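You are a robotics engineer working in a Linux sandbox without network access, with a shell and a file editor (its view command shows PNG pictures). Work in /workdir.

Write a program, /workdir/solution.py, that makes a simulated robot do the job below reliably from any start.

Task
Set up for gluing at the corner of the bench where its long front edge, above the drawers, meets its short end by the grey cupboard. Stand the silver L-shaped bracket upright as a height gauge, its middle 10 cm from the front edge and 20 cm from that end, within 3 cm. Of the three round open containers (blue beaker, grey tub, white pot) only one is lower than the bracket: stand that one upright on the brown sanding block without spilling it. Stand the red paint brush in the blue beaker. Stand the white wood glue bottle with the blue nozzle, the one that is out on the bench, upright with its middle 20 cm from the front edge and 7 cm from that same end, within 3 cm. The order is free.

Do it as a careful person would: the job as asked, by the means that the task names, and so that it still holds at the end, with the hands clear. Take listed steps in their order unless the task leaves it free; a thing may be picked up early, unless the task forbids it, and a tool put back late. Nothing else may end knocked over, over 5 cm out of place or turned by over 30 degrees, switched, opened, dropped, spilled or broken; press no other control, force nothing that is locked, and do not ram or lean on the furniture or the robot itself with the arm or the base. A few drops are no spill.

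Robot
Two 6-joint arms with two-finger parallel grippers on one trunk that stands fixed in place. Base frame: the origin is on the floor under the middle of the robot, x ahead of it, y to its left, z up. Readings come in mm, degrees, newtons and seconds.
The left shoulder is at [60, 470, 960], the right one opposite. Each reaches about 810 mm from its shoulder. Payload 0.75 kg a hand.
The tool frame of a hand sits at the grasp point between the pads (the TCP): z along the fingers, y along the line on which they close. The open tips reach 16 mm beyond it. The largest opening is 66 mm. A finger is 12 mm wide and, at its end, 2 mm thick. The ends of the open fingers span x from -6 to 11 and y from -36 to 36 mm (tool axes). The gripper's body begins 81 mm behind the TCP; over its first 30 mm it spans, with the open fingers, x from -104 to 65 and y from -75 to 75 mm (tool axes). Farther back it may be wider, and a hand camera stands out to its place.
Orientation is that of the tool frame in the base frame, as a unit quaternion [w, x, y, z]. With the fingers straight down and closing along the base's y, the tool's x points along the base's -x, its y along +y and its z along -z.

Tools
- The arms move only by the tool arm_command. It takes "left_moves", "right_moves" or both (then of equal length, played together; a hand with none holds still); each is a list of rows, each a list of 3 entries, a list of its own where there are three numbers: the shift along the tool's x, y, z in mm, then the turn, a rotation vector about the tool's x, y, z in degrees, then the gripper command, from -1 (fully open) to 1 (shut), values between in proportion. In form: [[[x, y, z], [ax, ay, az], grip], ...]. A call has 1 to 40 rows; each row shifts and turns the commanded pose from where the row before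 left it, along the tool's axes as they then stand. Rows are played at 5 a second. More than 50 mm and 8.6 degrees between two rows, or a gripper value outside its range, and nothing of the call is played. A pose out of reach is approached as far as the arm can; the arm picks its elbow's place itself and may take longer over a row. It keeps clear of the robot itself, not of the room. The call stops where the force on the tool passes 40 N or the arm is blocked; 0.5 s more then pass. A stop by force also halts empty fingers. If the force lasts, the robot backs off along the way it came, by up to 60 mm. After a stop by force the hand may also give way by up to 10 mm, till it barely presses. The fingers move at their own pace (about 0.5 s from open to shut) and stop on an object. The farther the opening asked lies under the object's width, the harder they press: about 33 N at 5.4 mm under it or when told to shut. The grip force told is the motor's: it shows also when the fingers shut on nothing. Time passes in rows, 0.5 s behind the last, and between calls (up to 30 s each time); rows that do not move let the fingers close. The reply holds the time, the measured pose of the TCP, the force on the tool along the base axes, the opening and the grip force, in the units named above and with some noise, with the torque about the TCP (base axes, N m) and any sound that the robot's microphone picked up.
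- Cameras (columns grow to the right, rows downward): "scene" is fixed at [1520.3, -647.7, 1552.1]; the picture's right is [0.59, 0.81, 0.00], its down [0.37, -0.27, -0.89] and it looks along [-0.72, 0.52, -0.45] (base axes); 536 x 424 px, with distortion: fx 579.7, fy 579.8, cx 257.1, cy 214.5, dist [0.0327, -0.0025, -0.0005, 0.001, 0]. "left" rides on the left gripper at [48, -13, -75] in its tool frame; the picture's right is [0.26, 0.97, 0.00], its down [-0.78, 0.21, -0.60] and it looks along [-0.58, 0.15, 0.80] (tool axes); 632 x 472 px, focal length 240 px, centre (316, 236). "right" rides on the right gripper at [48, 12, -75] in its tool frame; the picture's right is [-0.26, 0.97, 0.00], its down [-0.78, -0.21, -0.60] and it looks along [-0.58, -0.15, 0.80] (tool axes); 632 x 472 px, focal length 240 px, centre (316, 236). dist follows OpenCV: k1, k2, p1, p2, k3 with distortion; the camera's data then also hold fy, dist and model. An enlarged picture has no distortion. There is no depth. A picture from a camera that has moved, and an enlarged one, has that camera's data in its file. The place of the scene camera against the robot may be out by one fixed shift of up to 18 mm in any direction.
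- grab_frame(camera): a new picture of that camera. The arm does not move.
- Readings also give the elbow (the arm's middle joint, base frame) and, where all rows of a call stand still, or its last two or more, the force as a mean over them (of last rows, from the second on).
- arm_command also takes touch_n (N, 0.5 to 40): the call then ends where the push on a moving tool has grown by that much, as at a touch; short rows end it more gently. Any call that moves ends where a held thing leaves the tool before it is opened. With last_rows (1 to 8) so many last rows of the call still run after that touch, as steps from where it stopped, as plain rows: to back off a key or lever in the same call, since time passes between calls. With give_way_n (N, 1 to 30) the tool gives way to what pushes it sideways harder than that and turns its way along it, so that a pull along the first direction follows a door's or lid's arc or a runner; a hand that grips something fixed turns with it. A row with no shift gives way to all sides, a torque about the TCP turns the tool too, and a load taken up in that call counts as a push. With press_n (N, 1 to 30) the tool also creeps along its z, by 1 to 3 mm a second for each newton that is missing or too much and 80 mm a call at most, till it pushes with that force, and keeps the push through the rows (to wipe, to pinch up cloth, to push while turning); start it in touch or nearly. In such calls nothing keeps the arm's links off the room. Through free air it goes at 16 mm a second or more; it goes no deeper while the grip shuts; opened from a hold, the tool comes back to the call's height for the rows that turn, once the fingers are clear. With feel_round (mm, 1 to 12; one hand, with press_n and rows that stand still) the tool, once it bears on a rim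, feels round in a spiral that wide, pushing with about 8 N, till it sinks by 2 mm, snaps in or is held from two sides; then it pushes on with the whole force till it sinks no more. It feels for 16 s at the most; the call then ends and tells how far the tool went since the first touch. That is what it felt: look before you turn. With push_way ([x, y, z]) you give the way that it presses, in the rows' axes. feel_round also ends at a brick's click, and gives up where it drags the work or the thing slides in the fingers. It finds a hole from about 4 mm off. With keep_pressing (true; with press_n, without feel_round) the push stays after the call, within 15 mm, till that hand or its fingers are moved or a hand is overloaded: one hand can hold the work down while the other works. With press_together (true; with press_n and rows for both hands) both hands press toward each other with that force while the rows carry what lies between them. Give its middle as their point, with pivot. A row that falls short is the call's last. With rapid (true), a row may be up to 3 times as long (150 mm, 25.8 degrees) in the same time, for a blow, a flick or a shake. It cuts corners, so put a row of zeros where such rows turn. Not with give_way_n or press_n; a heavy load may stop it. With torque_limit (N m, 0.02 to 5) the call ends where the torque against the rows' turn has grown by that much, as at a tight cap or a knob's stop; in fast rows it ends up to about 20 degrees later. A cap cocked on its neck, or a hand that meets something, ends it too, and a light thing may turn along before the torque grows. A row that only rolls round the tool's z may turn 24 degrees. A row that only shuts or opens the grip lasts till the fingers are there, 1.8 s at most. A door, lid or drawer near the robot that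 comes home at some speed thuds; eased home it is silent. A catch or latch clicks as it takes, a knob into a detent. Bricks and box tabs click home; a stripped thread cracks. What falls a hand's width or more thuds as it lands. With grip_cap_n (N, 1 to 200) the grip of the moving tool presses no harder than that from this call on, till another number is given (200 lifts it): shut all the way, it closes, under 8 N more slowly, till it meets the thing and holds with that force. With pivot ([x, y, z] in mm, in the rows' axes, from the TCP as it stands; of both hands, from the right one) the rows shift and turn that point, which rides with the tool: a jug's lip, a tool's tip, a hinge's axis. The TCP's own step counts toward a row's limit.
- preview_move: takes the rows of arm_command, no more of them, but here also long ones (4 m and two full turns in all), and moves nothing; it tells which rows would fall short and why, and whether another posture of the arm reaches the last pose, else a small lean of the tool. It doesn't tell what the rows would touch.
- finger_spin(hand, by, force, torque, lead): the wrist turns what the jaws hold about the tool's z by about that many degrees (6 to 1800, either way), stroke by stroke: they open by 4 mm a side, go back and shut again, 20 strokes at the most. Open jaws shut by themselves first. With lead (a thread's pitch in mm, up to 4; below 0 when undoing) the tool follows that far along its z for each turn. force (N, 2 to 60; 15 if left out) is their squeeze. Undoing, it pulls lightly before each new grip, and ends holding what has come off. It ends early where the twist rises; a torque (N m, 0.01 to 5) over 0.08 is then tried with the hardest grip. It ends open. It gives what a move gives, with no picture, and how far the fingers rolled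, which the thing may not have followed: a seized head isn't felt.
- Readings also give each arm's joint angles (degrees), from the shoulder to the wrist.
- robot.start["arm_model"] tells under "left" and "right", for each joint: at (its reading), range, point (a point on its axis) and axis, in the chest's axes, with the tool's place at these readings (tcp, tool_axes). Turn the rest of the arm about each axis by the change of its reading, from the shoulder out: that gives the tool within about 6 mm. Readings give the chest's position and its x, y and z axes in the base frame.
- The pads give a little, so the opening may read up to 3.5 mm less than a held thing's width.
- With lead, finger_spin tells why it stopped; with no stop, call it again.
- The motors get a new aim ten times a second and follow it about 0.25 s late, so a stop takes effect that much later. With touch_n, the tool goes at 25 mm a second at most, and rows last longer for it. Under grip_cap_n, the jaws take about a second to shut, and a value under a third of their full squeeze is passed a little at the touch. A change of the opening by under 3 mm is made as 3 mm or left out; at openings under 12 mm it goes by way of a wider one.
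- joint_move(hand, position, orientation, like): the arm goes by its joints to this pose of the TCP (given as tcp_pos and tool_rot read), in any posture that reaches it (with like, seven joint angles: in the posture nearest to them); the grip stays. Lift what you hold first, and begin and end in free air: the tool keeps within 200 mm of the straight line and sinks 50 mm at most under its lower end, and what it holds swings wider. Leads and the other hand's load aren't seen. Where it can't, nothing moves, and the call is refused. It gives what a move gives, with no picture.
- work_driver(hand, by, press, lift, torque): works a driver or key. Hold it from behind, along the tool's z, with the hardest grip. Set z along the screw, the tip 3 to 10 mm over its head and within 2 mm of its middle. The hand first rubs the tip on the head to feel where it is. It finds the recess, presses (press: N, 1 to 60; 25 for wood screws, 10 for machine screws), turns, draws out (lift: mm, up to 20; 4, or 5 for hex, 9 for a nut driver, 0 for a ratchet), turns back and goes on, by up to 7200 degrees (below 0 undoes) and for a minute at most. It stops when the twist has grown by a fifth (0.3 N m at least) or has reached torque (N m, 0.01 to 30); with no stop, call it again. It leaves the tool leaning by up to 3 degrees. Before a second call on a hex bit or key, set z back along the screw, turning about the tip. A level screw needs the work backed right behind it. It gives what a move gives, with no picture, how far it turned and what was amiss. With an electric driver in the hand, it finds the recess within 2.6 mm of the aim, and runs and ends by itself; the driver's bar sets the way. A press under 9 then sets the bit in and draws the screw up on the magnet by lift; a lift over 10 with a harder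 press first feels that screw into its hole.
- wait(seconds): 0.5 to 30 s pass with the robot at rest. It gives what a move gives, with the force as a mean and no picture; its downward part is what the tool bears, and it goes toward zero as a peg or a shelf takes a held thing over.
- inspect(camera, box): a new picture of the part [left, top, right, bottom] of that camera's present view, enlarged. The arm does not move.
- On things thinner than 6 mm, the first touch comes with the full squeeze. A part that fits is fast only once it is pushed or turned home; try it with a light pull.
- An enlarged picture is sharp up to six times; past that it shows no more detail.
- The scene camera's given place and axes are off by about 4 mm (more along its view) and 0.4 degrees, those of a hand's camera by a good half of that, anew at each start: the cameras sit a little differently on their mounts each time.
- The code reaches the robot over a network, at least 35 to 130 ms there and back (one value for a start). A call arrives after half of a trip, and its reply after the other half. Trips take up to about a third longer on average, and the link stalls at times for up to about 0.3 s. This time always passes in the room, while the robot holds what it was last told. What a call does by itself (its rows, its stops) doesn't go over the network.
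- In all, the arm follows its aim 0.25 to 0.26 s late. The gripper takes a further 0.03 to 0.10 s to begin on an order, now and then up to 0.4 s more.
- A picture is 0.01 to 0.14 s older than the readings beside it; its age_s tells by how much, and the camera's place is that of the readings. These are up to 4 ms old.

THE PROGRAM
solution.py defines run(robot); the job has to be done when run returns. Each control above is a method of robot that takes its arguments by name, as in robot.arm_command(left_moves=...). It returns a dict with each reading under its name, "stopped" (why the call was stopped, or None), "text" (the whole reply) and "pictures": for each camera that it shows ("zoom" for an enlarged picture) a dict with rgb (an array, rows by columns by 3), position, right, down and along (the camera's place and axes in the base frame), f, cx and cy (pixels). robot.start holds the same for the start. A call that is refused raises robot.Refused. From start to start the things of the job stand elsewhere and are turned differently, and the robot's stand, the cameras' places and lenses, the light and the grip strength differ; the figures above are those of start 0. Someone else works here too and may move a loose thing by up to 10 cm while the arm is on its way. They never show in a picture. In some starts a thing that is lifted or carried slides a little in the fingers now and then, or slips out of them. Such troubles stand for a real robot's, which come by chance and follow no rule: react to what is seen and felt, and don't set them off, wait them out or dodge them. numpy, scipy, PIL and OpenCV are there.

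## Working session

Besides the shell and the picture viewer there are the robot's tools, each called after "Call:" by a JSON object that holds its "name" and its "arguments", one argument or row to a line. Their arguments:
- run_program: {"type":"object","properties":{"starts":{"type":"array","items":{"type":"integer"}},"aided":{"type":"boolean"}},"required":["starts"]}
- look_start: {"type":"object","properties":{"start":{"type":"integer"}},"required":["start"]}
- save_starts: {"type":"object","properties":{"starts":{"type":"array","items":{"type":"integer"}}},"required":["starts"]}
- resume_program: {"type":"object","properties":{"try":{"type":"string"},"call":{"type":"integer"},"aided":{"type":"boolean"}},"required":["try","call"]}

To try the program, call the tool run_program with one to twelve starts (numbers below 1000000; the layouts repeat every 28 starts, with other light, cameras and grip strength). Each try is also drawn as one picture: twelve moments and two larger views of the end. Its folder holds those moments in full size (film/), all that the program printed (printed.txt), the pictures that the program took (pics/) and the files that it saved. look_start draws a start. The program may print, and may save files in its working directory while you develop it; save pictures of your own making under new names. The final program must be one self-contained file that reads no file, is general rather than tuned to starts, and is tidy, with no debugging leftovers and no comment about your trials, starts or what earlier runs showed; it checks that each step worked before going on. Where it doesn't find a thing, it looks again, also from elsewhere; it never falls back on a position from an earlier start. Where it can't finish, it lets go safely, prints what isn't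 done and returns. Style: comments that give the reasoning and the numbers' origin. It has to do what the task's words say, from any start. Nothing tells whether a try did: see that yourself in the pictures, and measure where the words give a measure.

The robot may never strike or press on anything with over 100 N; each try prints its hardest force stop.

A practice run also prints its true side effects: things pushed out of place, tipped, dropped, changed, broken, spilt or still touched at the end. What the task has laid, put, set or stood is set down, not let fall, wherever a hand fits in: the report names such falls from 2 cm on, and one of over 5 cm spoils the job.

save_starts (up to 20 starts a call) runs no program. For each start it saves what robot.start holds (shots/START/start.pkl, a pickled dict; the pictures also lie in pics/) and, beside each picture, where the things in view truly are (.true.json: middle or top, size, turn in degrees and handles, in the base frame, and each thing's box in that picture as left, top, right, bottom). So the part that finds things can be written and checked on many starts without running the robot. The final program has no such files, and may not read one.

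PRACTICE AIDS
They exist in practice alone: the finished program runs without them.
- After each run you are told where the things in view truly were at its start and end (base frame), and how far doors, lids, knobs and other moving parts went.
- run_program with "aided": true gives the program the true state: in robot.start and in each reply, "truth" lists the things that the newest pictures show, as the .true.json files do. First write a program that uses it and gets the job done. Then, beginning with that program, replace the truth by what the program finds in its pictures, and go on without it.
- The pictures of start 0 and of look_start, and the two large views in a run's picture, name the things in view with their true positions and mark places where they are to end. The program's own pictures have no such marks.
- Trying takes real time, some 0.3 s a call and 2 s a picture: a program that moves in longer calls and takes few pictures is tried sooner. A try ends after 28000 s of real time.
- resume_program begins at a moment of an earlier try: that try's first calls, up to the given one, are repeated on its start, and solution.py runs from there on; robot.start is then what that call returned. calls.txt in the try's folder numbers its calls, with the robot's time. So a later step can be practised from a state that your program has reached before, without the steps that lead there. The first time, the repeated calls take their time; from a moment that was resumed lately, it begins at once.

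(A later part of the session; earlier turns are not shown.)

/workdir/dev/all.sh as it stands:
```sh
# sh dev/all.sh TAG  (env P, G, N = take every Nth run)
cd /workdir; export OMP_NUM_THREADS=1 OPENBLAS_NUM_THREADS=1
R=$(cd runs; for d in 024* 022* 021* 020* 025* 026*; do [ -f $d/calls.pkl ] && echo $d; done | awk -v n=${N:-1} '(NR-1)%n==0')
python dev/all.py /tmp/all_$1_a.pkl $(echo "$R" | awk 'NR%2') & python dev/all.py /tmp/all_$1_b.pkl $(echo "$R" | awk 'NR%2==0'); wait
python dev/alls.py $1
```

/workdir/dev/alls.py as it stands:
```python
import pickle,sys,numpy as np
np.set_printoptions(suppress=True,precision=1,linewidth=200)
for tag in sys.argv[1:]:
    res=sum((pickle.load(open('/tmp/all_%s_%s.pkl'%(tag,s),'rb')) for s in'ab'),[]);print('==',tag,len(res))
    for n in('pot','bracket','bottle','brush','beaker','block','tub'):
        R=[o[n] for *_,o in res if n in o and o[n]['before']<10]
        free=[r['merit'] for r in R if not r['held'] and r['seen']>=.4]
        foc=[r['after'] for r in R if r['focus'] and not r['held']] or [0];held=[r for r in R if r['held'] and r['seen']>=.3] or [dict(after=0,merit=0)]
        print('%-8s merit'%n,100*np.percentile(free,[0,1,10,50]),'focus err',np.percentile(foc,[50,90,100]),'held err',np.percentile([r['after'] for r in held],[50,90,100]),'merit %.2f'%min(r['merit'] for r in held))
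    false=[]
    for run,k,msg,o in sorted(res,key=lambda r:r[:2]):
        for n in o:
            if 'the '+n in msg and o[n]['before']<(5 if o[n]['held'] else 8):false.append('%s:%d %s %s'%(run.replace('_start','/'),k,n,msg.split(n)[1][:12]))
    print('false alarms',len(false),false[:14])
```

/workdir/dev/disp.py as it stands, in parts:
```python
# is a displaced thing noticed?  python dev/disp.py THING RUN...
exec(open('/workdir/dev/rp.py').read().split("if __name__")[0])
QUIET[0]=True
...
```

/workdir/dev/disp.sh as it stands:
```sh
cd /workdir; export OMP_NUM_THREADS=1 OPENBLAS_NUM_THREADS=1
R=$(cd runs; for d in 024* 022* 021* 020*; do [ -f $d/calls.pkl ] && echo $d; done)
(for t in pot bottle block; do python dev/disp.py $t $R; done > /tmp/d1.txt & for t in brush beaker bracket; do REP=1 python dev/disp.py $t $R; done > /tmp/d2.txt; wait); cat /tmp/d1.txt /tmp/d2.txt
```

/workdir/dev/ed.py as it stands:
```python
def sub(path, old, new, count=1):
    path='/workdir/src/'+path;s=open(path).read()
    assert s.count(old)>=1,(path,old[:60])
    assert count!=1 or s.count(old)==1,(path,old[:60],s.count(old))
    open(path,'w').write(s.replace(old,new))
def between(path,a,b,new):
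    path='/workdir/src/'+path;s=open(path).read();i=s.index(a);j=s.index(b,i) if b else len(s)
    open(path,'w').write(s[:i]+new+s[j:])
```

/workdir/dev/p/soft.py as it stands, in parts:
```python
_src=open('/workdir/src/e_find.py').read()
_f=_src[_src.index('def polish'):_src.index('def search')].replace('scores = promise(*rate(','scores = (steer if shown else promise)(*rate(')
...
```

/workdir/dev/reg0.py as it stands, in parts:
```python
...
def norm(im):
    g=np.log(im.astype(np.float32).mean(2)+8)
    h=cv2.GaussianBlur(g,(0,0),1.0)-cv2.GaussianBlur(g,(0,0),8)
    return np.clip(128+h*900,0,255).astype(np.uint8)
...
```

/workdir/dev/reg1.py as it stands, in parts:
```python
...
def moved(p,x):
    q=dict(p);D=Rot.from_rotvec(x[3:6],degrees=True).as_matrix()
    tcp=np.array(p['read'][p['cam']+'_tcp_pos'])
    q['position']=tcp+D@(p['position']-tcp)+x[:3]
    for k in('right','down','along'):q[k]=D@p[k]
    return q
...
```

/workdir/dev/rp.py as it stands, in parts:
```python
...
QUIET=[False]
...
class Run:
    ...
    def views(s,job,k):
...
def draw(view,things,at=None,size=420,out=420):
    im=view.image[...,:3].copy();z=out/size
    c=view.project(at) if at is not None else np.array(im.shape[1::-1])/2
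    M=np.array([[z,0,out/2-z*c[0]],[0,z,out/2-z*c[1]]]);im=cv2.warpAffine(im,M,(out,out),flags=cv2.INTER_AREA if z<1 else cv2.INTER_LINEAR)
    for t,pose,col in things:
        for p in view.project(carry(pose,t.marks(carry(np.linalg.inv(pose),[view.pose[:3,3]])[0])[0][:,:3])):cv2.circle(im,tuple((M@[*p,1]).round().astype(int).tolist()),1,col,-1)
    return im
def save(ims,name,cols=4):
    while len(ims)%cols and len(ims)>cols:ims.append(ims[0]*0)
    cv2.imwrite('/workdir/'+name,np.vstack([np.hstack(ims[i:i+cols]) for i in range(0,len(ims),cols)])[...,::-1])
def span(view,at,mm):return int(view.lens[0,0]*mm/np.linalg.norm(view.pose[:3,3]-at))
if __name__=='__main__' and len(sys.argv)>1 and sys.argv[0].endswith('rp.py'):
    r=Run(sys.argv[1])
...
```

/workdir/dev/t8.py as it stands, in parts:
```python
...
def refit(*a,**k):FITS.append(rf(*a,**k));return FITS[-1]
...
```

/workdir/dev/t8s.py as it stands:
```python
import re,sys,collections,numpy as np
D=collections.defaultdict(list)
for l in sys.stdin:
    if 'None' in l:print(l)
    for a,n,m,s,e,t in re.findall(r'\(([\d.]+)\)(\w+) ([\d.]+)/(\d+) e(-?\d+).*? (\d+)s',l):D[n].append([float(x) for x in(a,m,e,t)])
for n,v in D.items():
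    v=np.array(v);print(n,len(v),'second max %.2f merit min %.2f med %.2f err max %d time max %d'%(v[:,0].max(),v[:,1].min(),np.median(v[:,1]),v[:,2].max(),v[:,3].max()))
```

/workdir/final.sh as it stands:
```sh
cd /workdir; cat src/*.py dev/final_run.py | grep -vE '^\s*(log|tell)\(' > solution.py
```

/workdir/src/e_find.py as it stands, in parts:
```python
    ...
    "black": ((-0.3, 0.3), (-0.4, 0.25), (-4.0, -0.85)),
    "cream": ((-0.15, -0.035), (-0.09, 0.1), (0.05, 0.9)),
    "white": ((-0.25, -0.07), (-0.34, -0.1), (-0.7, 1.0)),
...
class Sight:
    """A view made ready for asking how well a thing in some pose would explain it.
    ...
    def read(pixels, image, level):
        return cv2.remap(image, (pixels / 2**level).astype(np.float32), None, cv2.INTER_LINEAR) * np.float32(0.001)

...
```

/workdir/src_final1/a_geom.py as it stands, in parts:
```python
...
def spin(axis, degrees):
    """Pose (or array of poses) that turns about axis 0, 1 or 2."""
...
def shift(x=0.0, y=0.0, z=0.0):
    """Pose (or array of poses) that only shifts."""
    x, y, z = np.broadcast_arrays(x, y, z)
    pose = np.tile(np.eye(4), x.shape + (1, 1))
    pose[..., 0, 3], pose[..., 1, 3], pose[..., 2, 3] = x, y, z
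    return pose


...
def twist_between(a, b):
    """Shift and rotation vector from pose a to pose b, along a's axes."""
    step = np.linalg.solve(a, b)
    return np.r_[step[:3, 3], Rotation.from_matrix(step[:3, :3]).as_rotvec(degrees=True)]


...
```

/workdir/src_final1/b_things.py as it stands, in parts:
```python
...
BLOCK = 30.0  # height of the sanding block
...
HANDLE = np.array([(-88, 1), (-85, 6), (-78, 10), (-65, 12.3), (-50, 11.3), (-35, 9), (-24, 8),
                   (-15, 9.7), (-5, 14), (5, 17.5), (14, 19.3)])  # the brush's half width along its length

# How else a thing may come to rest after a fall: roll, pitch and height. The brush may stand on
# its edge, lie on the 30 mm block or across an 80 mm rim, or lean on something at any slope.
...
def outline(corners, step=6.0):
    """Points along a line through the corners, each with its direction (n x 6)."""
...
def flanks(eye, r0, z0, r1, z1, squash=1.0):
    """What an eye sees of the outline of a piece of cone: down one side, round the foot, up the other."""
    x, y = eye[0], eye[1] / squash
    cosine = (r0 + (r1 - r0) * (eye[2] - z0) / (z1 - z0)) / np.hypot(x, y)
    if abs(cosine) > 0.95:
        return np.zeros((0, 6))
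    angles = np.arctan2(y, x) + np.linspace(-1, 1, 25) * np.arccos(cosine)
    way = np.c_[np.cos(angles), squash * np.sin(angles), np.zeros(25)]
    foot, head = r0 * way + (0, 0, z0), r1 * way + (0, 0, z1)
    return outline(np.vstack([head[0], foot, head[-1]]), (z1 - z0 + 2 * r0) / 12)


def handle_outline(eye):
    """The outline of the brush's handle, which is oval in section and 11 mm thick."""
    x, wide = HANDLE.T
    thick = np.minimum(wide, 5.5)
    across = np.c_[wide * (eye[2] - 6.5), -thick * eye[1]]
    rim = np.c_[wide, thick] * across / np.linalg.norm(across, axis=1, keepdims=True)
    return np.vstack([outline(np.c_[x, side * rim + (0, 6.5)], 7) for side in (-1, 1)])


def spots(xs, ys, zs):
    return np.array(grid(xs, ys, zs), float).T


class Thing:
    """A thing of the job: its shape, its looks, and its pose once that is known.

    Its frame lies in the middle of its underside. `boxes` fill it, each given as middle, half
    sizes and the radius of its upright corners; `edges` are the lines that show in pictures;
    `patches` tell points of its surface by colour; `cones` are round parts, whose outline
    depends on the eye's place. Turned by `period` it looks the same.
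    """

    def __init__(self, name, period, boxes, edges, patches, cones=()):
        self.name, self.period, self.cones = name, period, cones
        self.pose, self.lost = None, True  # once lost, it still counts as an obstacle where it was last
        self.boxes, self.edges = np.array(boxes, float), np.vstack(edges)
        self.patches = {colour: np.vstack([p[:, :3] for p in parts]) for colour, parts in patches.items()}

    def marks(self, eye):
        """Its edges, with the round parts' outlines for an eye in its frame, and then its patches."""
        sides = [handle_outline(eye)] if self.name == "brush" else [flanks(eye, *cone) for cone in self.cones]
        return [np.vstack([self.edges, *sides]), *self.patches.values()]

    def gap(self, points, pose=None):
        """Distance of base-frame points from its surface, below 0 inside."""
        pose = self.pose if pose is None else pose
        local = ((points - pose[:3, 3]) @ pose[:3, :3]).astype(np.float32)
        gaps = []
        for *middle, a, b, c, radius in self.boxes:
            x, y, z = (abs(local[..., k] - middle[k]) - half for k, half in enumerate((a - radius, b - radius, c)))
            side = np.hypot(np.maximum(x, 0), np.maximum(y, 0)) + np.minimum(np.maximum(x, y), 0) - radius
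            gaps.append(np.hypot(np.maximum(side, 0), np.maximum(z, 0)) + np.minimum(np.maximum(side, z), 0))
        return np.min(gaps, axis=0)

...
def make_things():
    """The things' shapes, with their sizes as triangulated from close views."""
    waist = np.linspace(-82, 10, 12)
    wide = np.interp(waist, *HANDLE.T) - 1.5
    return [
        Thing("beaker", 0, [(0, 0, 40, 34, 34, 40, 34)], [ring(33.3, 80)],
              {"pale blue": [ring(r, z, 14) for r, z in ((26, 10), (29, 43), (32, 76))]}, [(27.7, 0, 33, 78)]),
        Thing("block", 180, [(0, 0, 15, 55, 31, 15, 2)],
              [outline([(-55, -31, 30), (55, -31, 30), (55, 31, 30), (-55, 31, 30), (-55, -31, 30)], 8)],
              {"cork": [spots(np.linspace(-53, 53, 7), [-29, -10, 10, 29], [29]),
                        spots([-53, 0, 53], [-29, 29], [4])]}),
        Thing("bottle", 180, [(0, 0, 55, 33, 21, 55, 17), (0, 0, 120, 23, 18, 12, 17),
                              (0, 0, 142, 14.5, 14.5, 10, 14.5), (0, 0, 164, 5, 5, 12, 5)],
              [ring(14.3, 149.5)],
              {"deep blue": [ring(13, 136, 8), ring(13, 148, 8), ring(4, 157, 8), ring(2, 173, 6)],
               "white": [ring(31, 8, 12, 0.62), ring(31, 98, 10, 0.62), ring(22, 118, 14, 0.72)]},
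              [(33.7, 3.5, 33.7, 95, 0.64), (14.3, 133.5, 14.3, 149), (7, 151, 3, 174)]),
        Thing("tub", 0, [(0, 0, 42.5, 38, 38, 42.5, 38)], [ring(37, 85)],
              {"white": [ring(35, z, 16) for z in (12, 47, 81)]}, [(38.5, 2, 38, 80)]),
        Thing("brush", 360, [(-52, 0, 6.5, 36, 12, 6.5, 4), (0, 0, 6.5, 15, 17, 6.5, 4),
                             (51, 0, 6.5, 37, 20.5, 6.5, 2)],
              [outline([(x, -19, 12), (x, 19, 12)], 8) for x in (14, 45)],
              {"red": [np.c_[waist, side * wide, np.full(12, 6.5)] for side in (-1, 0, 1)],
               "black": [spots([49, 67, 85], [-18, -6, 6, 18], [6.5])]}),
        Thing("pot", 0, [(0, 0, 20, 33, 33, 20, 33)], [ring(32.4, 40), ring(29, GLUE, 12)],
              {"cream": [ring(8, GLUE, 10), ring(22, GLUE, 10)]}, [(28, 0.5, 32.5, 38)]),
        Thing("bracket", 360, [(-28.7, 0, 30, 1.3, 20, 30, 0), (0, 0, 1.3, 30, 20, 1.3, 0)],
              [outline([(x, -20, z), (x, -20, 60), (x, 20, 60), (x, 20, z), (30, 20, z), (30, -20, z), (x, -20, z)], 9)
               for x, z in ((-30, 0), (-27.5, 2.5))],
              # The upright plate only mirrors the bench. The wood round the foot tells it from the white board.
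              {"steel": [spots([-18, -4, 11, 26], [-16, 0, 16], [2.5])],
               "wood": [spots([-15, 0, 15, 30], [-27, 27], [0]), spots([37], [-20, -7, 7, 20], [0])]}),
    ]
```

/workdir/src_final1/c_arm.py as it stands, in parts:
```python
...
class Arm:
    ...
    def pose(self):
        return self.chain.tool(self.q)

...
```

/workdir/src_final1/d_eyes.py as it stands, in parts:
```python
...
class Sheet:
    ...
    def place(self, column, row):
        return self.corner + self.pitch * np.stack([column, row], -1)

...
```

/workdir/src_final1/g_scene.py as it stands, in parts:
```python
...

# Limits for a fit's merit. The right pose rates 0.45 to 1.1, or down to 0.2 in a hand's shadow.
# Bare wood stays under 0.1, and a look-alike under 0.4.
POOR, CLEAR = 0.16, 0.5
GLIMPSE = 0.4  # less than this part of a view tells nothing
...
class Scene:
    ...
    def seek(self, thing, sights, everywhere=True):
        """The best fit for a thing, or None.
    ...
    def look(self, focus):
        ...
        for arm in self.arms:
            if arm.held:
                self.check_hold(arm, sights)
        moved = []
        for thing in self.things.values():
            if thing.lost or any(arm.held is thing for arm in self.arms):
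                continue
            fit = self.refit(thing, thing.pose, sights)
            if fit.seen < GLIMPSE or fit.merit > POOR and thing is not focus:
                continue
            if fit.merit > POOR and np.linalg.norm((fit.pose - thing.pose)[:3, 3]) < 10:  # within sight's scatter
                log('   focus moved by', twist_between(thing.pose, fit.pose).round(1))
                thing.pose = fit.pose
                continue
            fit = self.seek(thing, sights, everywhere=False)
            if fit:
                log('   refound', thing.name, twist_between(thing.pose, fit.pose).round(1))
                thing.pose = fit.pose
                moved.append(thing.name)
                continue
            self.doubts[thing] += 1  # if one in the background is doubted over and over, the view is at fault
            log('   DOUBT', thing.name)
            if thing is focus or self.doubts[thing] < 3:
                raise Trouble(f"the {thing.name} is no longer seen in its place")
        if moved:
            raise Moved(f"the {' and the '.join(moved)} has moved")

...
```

```bash
cd /workdir; export OMP_NUM_THREADS=1 OPENBLAS_NUM_THREADS=1
python - <<'EOF'
exec(open('/workdir/dev/ed.py').read())
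sub('e_find.py','(-0.09, 0.1), (0.05, 0.9))','(-0.09, 0.1), (-0.6, 0.9))')
between('g_scene.py','''            if fit.seen < GLIMPSE or fit.merit > POOR''','''            self.doubts[thing] += 1''','''            if fit.seen < GLIMPSE:
                continue
            near = np.linalg.norm((fit.pose - thing.pose)[:3, 3]) < 10  # within sight's scatter
            there = fit.merit > POOR and (near or thing is not focus)
            # A weak fit may be one by chance, so it stands only if no place round about fits much better.
            rival = None if there and fit.merit > CLEAR else self.seek(thing, sights, everywhere=False)
            if rival and (not there or rival.weight > 1.4 * fit.weight):
                log('   refound', thing.name, twist_between(thing.pose, rival.pose).round(1))
                thing.pose = rival.pose
                moved.append(thing.name)
                continue
            if there:
                thing.pose = fit.pose if thing is focus else thing.pose
                continue
''')
EOF
sed -n '/def rate_places/,/def on_bench/p' src/h_job.py; time sh dev/disp.sh
```

```text
    def rate_places(self, thing, places, arm, grip, opening):
        """The cost of setting a thing down at each of the places, with the tool at `grip` in its frame."""
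        poses, costs = places
        if stands(thing):  # the wrist must get there without turning over, as the thing has to stay upright
            ends = np.broadcast_arrays(*self.level_way(thing.pose, poses))
            way = self.level_joints(arm, grip, np.linspace(*ends, 12))
            steps = np.nan_to_num(abs(np.diff(way, axis=0)).max((0, 2)), nan=360)
            costs = costs + Chain.strain(way[1:-1]).max(0) / 2 + (steps / 25) ** 2 + NEVER * (steps > 60)
        return (costs + self.plan.cost(arm, shift(z=LIFT) @ poses @ grip, opening, load=(thing, np.linalg.inv(grip)))
                + self.plan.cost_in(arm, poses @ grip, opening, spare=[thing, self.support(thing.name)]))

    def carry_to(self, arm, pose):
        """Bring the held thing to LIFT above a pose; one that is upright stays so all the way."""
        grip = np.linalg.inv(arm.grip)
        if stands(arm.held):
            start, goals = self.level_way(arm.held.pose, pose[None])
            arm.follow(self.plan.route(arm, start, goals[0], np.array([60, 60, 40, 20.0]),
                                       partial(self.level_joints, arm, grip)), 18)
        else:
            self.travel(arm, shift(z=LIFT) @ pose @ grip)

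    def put(self, arm, places, support=None):
        """Set the held thing down at the best of the poses that `places()` lists with their costs."""
        thing = arm.held
        self.rest(self.other(arm))
        costs = self.varied(self.rate_places(thing, places(), arm, np.linalg.inv(arm.grip), arm.opened))
        if costs.min() >= NEVER:
            raise Blocked(f"no room to set the {thing.name} down")
        log('place', thing.name, costs.min().round(2))
        self.carry_to(arm, places()[0][costs.argmin()])
        self.scene.look(support or thing)
        pose = places()[0][costs.argmin()]
        goal = pose @ np.linalg.inv(arm.grip)
        arm.settle(shift(z=12) @ goal)
        arm.slide(shift(z=-4) @ goal, 4)  # the soft joints make this a light touch
        log('  down', (arm.pose - goal)[:3, 3].round(1), self.link.state[arm.side + '_force'])
        thing.pose = shift(*(arm.pose - goal)[:2, 3]) @ pose
        self.let_go(arm)
        self.scene.look(thing)

    def move(self, thing, places, support=None):
        if not self.holder():
            self.pick(thing, lambda *how: self.rate_places(thing, places(), *how).min())
        self.put(self.holder(), places, support)

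    def on_bench(self, from_front, from_end):
pot {'moved ok': 191, 'silent unseen': 6, 'moved OFF': 1} wrong-place merit [ 2. 14. 31. 51.] [('021_start44', 17, 61, 8, 0.11, 0.6)]
bottle {'moved ok': 224, 'silent unseen': 23} wrong-place merit [ 4. 18. 31. 36.] []
block {'moved OFF': 17, 'moved ok': 27, 'silent unseen': 1, 'silent OFF': 6, 'survey OFF': 1} wrong-place merit [15. 37. 49. 49.] [('024_start1001', 14, 96, 33, 0.05, 0.5), ('024_start1001', 14, 96, 33, 0.02, 0.6), ('022_start58', 18, 77, 7, 0.03, 1.3), ('022_start58', 18, 39, 7, 0.03, 0.9), ('022_start59', 13, 97, 43, 0.06, 0.8)]
brush {'moved ok': 101, 'survey OFF': 22, 'silent OFF': 2, 'moved OFF': 5, 'silent unseen': 3} wrong-place merit [ 5. 31. 54. 58.] [('024_start1004', 23, 39, 38, 0.55, 1.7), ('024_start1004', 33, 98, 246, 0.04, 1.5), ('022_start54', 22, 81, 136, 0.11, 1.1), ('022_start55', 19, 37, 31, 0.27, 0.6), ('022_start61', 31, 64, 64, 0.46, 0.7)]
beaker {'moved ok': 44} wrong-place merit [ 5. 19. 37. 42.] []
bracket {'moved ok': 126, 'survey OFF': 7, 'silent unseen': 1} wrong-place merit [ 7. 18. 32. 34.] []
real	6m23.267s
user	9m54.715s
sys	0m25.090s
```

```bash
cd /workdir; export OMP_NUM_THREADS=1 OPENBLAS_NUM_THREADS=1; cat > dev/dispv.py <<'EOF'
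exec(open('/workdir/dev/rp.py').read().split("if __name__")[0])
QUIET[0]=True
if os.environ.get('P'):exec(open(os.environ['P']).read())
name=sys.argv[1];rng=np.random.default_rng(1);ims=[];E=[]
for run in sys.argv[2:]:
    r=Run(run)
    for k,L in enumerate(r.looks[:-1]):
        if L['kind']!='look' or L['focus']!=name or any(a['held']==name for a in L['arms']):continue
        job=r.job(k);t=job.things[name];true=t.pose.copy();a=rng.uniform(0,6.28);d=rng.uniform(15,100)
        V=r.views(job,k);S=[Sight(v) for v in V];ft=job.scene.refit(t,true,S)
        t.pose=shift(d*np.cos(a),d*np.sin(a))@true@spin(2,rng.uniform(-25,25));f=job.scene.seek(t,S,False)
        e=np.linalg.norm((f.pose-true)[:3,3]) if f else -1;E.append(round(e))
        if not 0<=e<7:
            print(run,k,'true %.2f/%.1f'%ft[1:],f and 'found %.2f/%.1f e%.0f'%(*f[1:],e))
            for v in V:ims.append(draw(v,[(t,true,(255,0,0))]+([(t,f.pose,(0,255,0))] if f else []),true[:3,3],min(1300,span(v,true[:3,3],240)),300))
print(E)
if ims:save(ims[:18],'o.png',6)
EOF
R=$(cd runs; for d in 024* 022* 021* 020*; do [ -f $d/calls.pkl ] && echo $d; done); python dev/dispv.py block $R
```

```text
024_start1001 14 true 0.40/0.9 None
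022_start58 18 true 0.51/0.9 found 0.56/0.8 e7
022_start59 13 true 0.36/1.2 found 0.47/1.2 e43
022_start60 13 true 0.35/1.1 None
022_start60 14 true 0.52/1.0 found 0.46/1.2 e43
022_start61 13 true 0.46/0.9 found 0.47/1.0 e36
022_start63 13 true 0.43/1.0 found 0.40/0.9 e7
021_start43 13 true 0.47/0.9 found 0.50/0.7 e29
021_start47 13 true 0.33/1.1 found 0.46/1.3 e37
021_start48 14 true 0.41/1.1 found 0.38/1.1 e9
021_start51 15 true 0.46/0.9 found 0.46/0.8 e10
020_start45 13 true 0.49/0.8 found 0.54/0.7 e50
020_start50 13 true 0.29/1.1 None
[-1, 4, 6, 2, 3, 3, 7, 43, -1, 43, 36, 2, 7, 5, 3, 2, 29, 2, 37, 9, 10, 3, 4, 50, 4, 2, -1]
```

View /workdir/o.png

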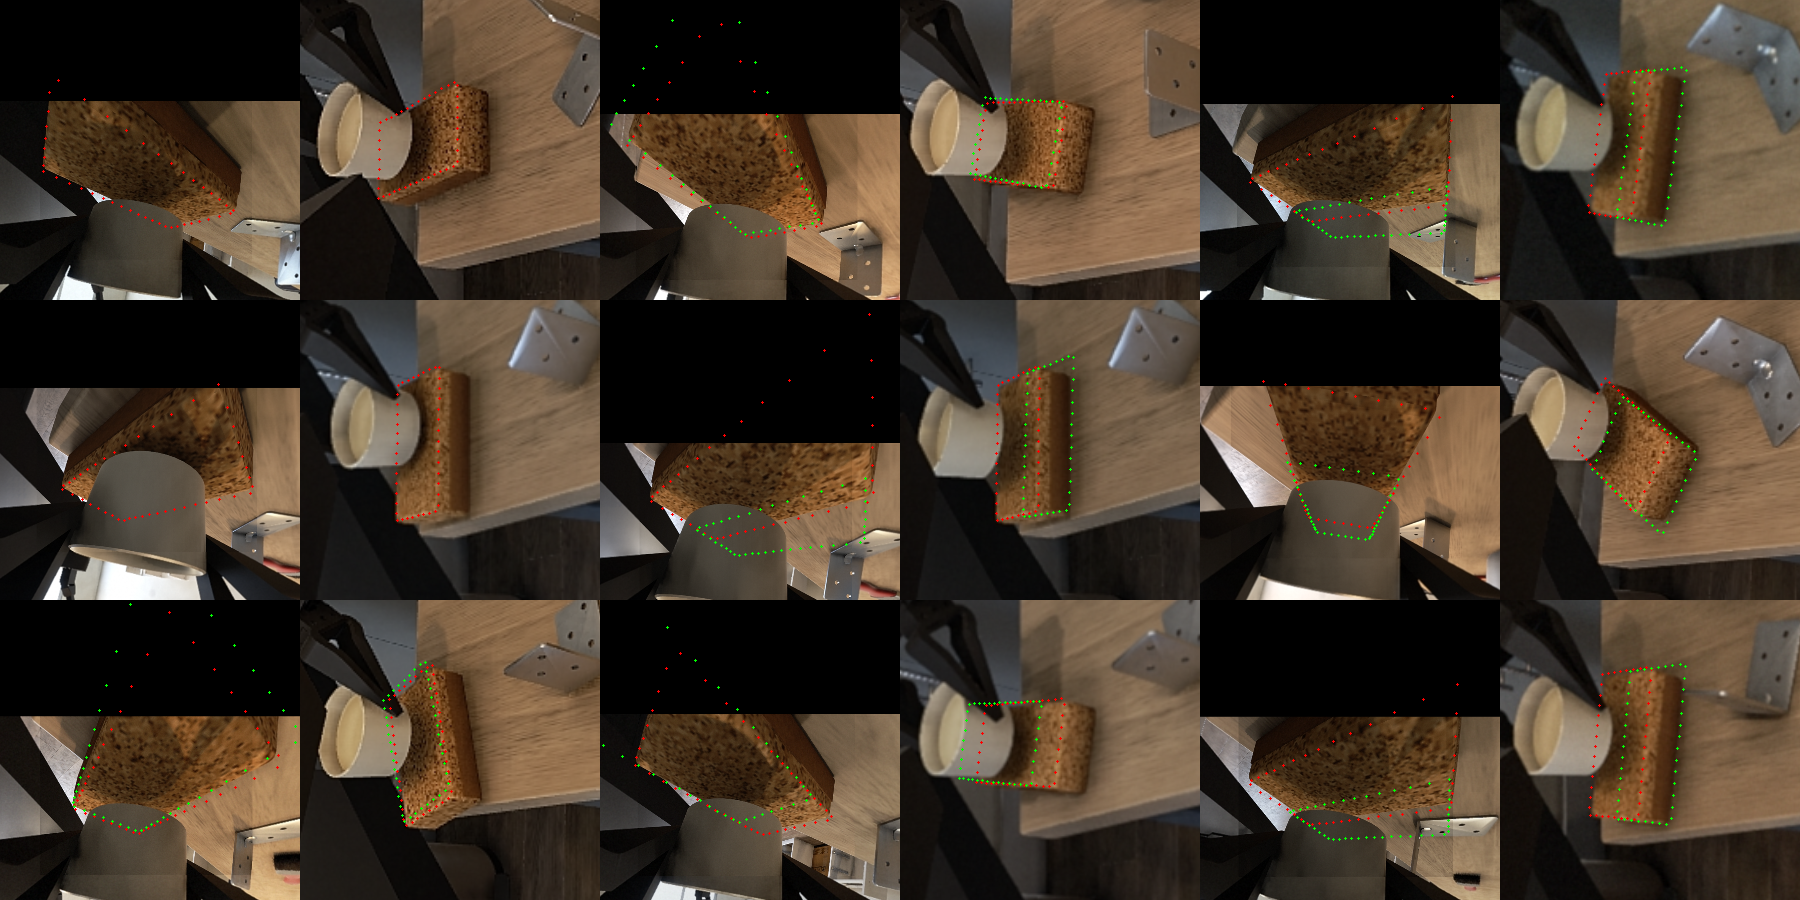

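```bash
cd /workdir; export OMP_NUM_THREADS=1 OPENBLAS_NUM_THREADS=1; python - <<'EOF'
exec(open('/workdir/dev/ed.py').read())
sub('b_things.py','''def spots(xs''','''def block_outline(eye):
    """The block's outline: the foot of each side that faces the eye, and the top of the others.

    The edges within it are cork on cork, and too faint to go by.
    """
    corners, line = [(-55, -31), (55, -31), (55, 31), (-55, 31), (-55, -31)], []
    for k, faces_eye in enumerate((eye[1] < -31, eye[0] > 55, eye[1] > 31, eye[0] < -55)):
        line += [(*corner, 0 if faces_eye else BLOCK) for corner in corners[k:k + 2]]
    return outline(line + line[:1], 8)


def spots(xs''')
sub('b_things.py','''    `patches` tell points of its surface by colour; `cones` are round parts, whose outline
    depends on the eye's place. Turned by `period` it looks the same.
''','''    `patches` tell points of its surface by colour; `contour` gives the lines that depend on
    the eye's place. Turned by `period` it looks the same.
''')
sub('b_things.py','''edges, patches, cones=()):
        self.name, self.period, self.cones = name, period, cones
''','''edges, patches, contour=lambda eye: NO_LINE):
        self.name, self.period, self.contour = name, period, contour
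''')
sub('b_things.py','np.array(boxes, float), np.vstack(edges)','np.array(boxes, float), np.vstack([NO_LINE, *edges])')
between('b_things.py','''        """Its edges, with the round''','''    def gap(self''','''        """Its edges, with its contour for an eye in its frame, and then its patches."""
        return [np.vstack([self.edges, self.contour(eye)]), *self.patches.values()]

''')
sub('b_things.py','        return np.zeros((0, 6))\n','        return NO_LINE\n')
sub('b_things.py','''the brush's half width along its length
''','''the brush's half width along its length
NO_LINE = np.zeros((0, 6))
''')
sub('b_things.py','''def handle_outline(eye):''','''def cones(*pieces):
    """The contour of a round thing; each piece has the lower radius and height, then the upper."""
    return lambda eye: np.vstack([flanks(eye, *piece) for piece in pieces])


def handle_outline(eye):''')
sub('b_things.py','[(27.7, 0, 33, 78)])','cones((27.7, 0, 33, 78)))')
sub('b_things.py','''[(0, 0, 15, 55, 31, 15, 2)],
              [outline([(-55, -31, 30), (55, -31, 30), (55, 31, 30), (-55, 31, 30), (-55, -31, 30)], 8)],
''','''[(0, 0, 15, 55, 31, 15, 2)], [],
''')
sub('b_things.py','spots([-53, 0, 53], [-29, 29], [4])]}),','spots([-53, 0, 53], [-29, 29], [4])]}, block_outline),')
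sub('b_things.py','[(33.7, 3.5, 33.7, 95, 0.64), (14.3, 133.5, 14.3, 149), (7, 151, 3, 174)])','cones((33.7, 3.5, 33.7, 95, 0.64), (14.3, 133.5, 14.3, 149), (7, 151, 3, 174)))')
sub('b_things.py','[(38.5, 2, 38, 80)])','cones((38.5, 2, 38, 80)))')
sub('b_things.py','[-18, -6, 6, 18], [6.5])]}),','[-18, -6, 6, 18], [6.5])]}, handle_outline),')
sub('b_things.py','[(28, 0.5, 32.5, 38)])','cones((28, 0.5, 32.5, 38)))')
EOF
grep -n '\.cones\|\.edges' src/*.py dev/rp.py | cut -c1-140
R=$(cd runs; for d in 024* 022* 021* 020*; do [ -f $d/calls.pkl ] && echo $d; done); python dev/dispv.py block $R
```

```text
src/b_things.py:89:        self.boxes, self.edges = np.array(boxes, float), np.vstack([NO_LINE, *edges])
src/b_things.py:94:        return [np.vstack([self.edges, self.contour(eye)]), *self.patches.values()]
src/e_find.py:90:        edges = self.edges(np.linalg.norm(points[0].mean(0) - self.eye), sharp)
src/e_find.py:192:    both = Thing("corner", 360, [], [front.edges, end.edges], {"wood": [front.patches["wood"], end.patches["wood"]]})
src/g_scene.py:61:            rim = marks[:len(thing.edges), :2]
[1, 3, 2, 2, 6, 2, 4, 2, 0, 1, 3, 1, 2, 1, 2, 2, 2, 2, 4, 1, 3, 2, 3, 3, 2, 1, 2]
```

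```bash
cd /workdir; sh dev/all.sh v2
```

```text
== v2 998
pot      merit [47.1 58.5 78.  92.5] focus err [1.4 2.5 5.9] held err [2.  2.8 5.4] merit 0.55
bracket  merit [27.9 51.8 62.  74.2] focus err [1.1 2.1 3.6] held err [1.6 2.4 4.2] merit 0.47
bottle   merit [23.2 51.  63.9 75.8] focus err [1.3 2.7 4.6] held err [2.1 2.7 3.5] merit 0.59
brush    merit [ 41.2  58.8  79.4 103.1] focus err [ 2.6  5.7 10.3] held err [ 3.8  7.6 10.1] merit 0.23
beaker   merit [50.1 60.8 75.6 89.2] focus err [1.7 3.7 4.8] held err [0. 0. 0.] merit 0.00
block    merit [48.7 55.7 64.6 77. ] focus err [1.8 2.7 3.9] held err [0. 0. 0.] merit 0.00
tub      merit [59.9 69.7 79.2 94.7] focus err [0. 0. 0.] held err [0. 0. 0.] merit 0.00
false alarms 1 ['020/49:21 bottle  has moved']
```

```bash
cd /workdir; sh dev/disp.sh
```

```text
pot {'moved ok': 191, 'silent unseen': 6, 'moved OFF': 1} wrong-place merit [ 2. 14. 31. 51.] [('021_start44', 17, 61, 8, 0.11, 0.6)]
bottle {'moved ok': 224, 'silent unseen': 23} wrong-place merit [ 4. 18. 31. 36.] []
block {'moved ok': 48, 'moved OFF': 4} wrong-place merit [11. 30. 50. 52.] [('022_start60', 13, 81, 81, 0.13, 1.2), ('022_start60', 13, 93, 93, 0.09, 1.1), ('022_start61', 13, 87, 87, 0.05, 1.1), ('022_start61', 13, 37, 37, 0.07, 0.8)]
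brush {'moved ok': 101, 'survey OFF': 22, 'silent OFF': 2, 'moved OFF': 5, 'silent unseen': 3} wrong-place merit [ 5. 31. 54. 58.] [('024_start1004', 23, 39, 38, 0.55, 1.7), ('024_start1004', 33, 98, 246, 0.04, 1.5), ('022_start54', 22, 81, 136, 0.11, 1.1), ('022_start55', 19, 37, 31, 0.27, 0.6), ('022_start61', 31, 64, 64, 0.46, 0.7)]
beaker {'moved ok': 44} wrong-place merit [ 5. 19. 37. 42.] []
bracket {'moved ok': 126, 'survey OFF': 7, 'silent unseen': 1} wrong-place merit [ 7. 18. 32. 34.] []
```

```bash
cd /workdir; export OMP_NUM_THREADS=1 OPENBLAS_NUM_THREADS=1; R=$(cd runs; for d in 024* 022* 021* 020* 017*; do [ -f $d/calls.pkl ] && echo $d; done); (python dev/t8.py $(echo "$R" | awk 'NR%2') > /tmp/t8_b.txt &  python dev/t8.py $(echo "$R" | awk 'NR%2==0') > /tmp/t8_a.txt; wait); cat /tmp/t8_a.txt /tmp/t8_b.txt | python dev/t8s.py
```

```text
bea 36 second max 0.00 merit min 0.62 med 0.82 err max 10 time max 2
blo 36 second max 0.00 merit min 0.59 med 0.70 err max 8 time max 1
bot 36 second max 0.00 merit min 0.58 med 0.73 err max 13 time max 4
tub 36 second max 0.00 merit min 0.75 med 0.85 err max 9 time max 1
bru 36 second max 0.00 merit min 0.75 med 0.92 err max 10 time max 2
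pot 36 second max 0.00 merit min 0.80 med 0.91 err max 11 time max 1
bra 36 second max 0.26 merit min 0.51 med 0.72 err max 10 time max 28
```

```bash
cd /workdir; export OMP_NUM_THREADS=1 OPENBLAS_NUM_THREADS=1; python dev/rp.py 020_start49 21 | grep -v 'fit [tpb][uolre][bto]* ' | tail; python dev/rp.py 020_start49 21 | grep bottle;  python - <<'EOF'
import sys;sys.argv=['x']
exec(open('/workdir/dev/rp.py').read().split("if __name__")[0])
for run,k in (('024_start1004',23),('024_start1004',33),('022_start54',22),('022_start55',19),('022_start61',31)):
    r=Run(run);print(run,k,r.looks[k]['poses']['brush'][2].round(2))
r=Run('020_start49');job=r.job(21);t=job.things['bottle'];V=r.views(job,21);true=t.pose;QUIET[0]=True
f=job.scene.seek(t,[Sight(v) for v in V],False);at=true[:3,3]+(0,0,90)
save([draw(v,[(t,true,(255,0,0)),(t,f.pose,(0,255,0))],at,min(1300,span(v,at,400)),500) for v in V],'o.png')
EOF
```

```text
   fit bottle [0.44 0.65] [0.63]
   fit bottle [0.59 0.72] [0.59]
   fit bottle [0.55 0.71] [0.59]
   fit bottle [0.54 0.66] [0.67]
   fit bottle [0.55 0.72] [0.59]
   fit bottle [0.63 0.77] [0.53]
   fit bottle [0.61 0.66] [0.62]
   refound bottle [-16.2  -5.1   0.    0.    0.   36.4]
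   fit bracket [0.38 0.7 ] [0.13]
!! the bottle has moved
   fit bottle [0.44 0.65] [0.63]
   fit bottle [0.44 0.65] [0.63]
   fit bottle [0.59 0.72] [0.59]
   fit bottle [0.55 0.71] [0.59]
   fit bottle [0.54 0.66] [0.67]
   fit bottle [0.55 0.72] [0.59]
   fit bottle [0.63 0.77] [0.53]
   fit bottle [0.61 0.66] [0.62]
   refound bottle [-16.2  -5.1   0.    0.    0.   36.4]
!! the bottle has moved
024_start1004 23 [ -0.97  -0.    -0.25 942.79]
024_start1004 33 [ -0.88  -0.06  -0.47 944.5 ]
022_start54 22 [ -0.97   0.    -0.25 943.38]
022_start55 19 [  0.   0.   1. 850.]
022_start61 31 [ -0.97   0.01  -0.24 943.84]
```

View /workdir/o.png

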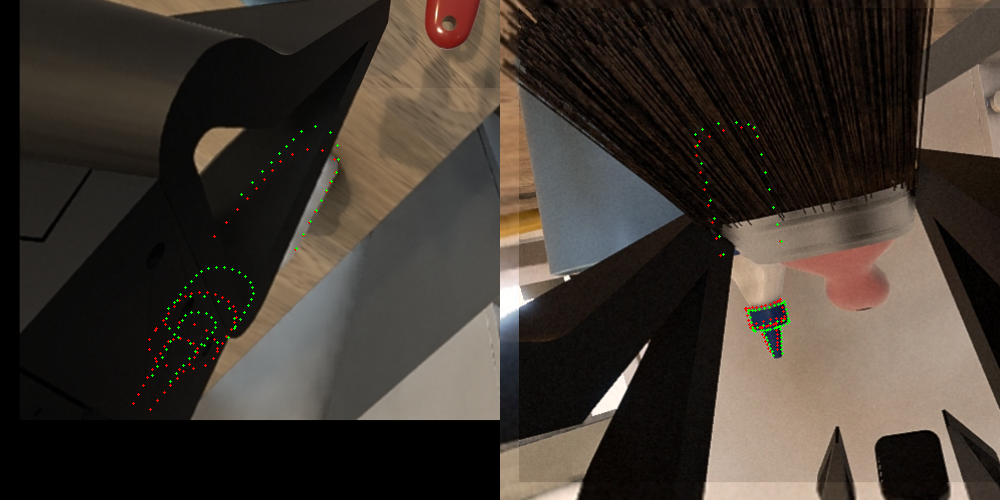

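```bash
cd /workdir; export OMP_NUM_THREADS=1 OPENBLAS_NUM_THREADS=1; python - <<'EOF'
exec(open('/workdir/dev/ed.py').read())
sub('g_scene.py','''            # A weak fit may be one by chance, so it stands only if no place round about fits much better.
''','''            # A weak fit may be one by chance, so it stands only if no place round about fits much better.
            # Things in the background are often half hidden, and get more benefit of the doubt.
''')
sub('g_scene.py','rival.weight > 1.4 * fit.weight','rival.weight > (1.4 if thing is focus else 2) * fit.weight')
sub('g_scene.py','''or down to 0.2 in a hand's shadow.
# Bare wood stays under 0.1, and a look-alike under 0.4.''','''or down to 0.2 if it is mostly hidden.
# Bare wood stays under 0.1, and a look-alike or a part of the thing under 0.5.''')
EOF
python dev/rp.py 020_start49 21 | tail -2; sed -n '/    def look(self, focus)/,/    def check_hold/p' src/g_scene.py; sh final.sh; python dev/lint.py; cp solution.py sol_final2.py; sh build.sh
```

```text
   fit pot [0.71 0.97] [0.9]
   fit bracket [0.38 0.7 ] [0.13]
    def look(self, focus):
        """Look with both hands, closely at one thing, and check every thing that is in sight."""
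        for arm in self.arms:
            if arm.held:
                arm.held.pose = arm.pose @ arm.grip
        middle = carry(focus.pose, focus.balls()[:, :3]).mean(0)
        sights = [Sight(self.eyes.shoot(arm, at=middle)) for arm in self.arms]
        for arm in self.arms:
            if arm.held:
                self.check_hold(arm, sights)
        moved = []
        for thing in self.things.values():
            if thing.lost or any(arm.held is thing for arm in self.arms):
                continue
            fit = self.refit(thing, thing.pose, sights)
            if fit.seen < GLIMPSE:
                continue
            near = np.linalg.norm((fit.pose - thing.pose)[:3, 3]) < 10  # within sight's scatter
            there = fit.merit > POOR and (near or thing is not focus)
            # A weak fit may be one by chance, so it stands only if no place round about fits much better.
            # Things in the background are often half hidden, and get more benefit of the doubt.
            rival = None if there and fit.merit > CLEAR else self.seek(thing, sights, everywhere=False)
            if rival and (not there or rival.weight > (1.4 if thing is focus else 2) * fit.weight):
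                log('   refound', thing.name, twist_between(thing.pose, rival.pose).round(1))
                thing.pose = rival.pose
                moved.append(thing.name)
                continue
            if there:
                thing.pose = fit.pose if thing is focus else thing.pose
                continue
            self.doubts[thing] += 1  # if one in the background is doubted over and over, the view is at fault
            log('   DOUBT', thing.name)
            if thing is focus or self.doubts[thing] < 3:
                raise Trouble(f"the {thing.name} is no longer seen in its place")
        if moved:
            raise Moved(f"the {' and the '.join(moved)} has moved")

    def check_hold(self, arm, sights):
undefined set()
1827 lines; longest 120
```

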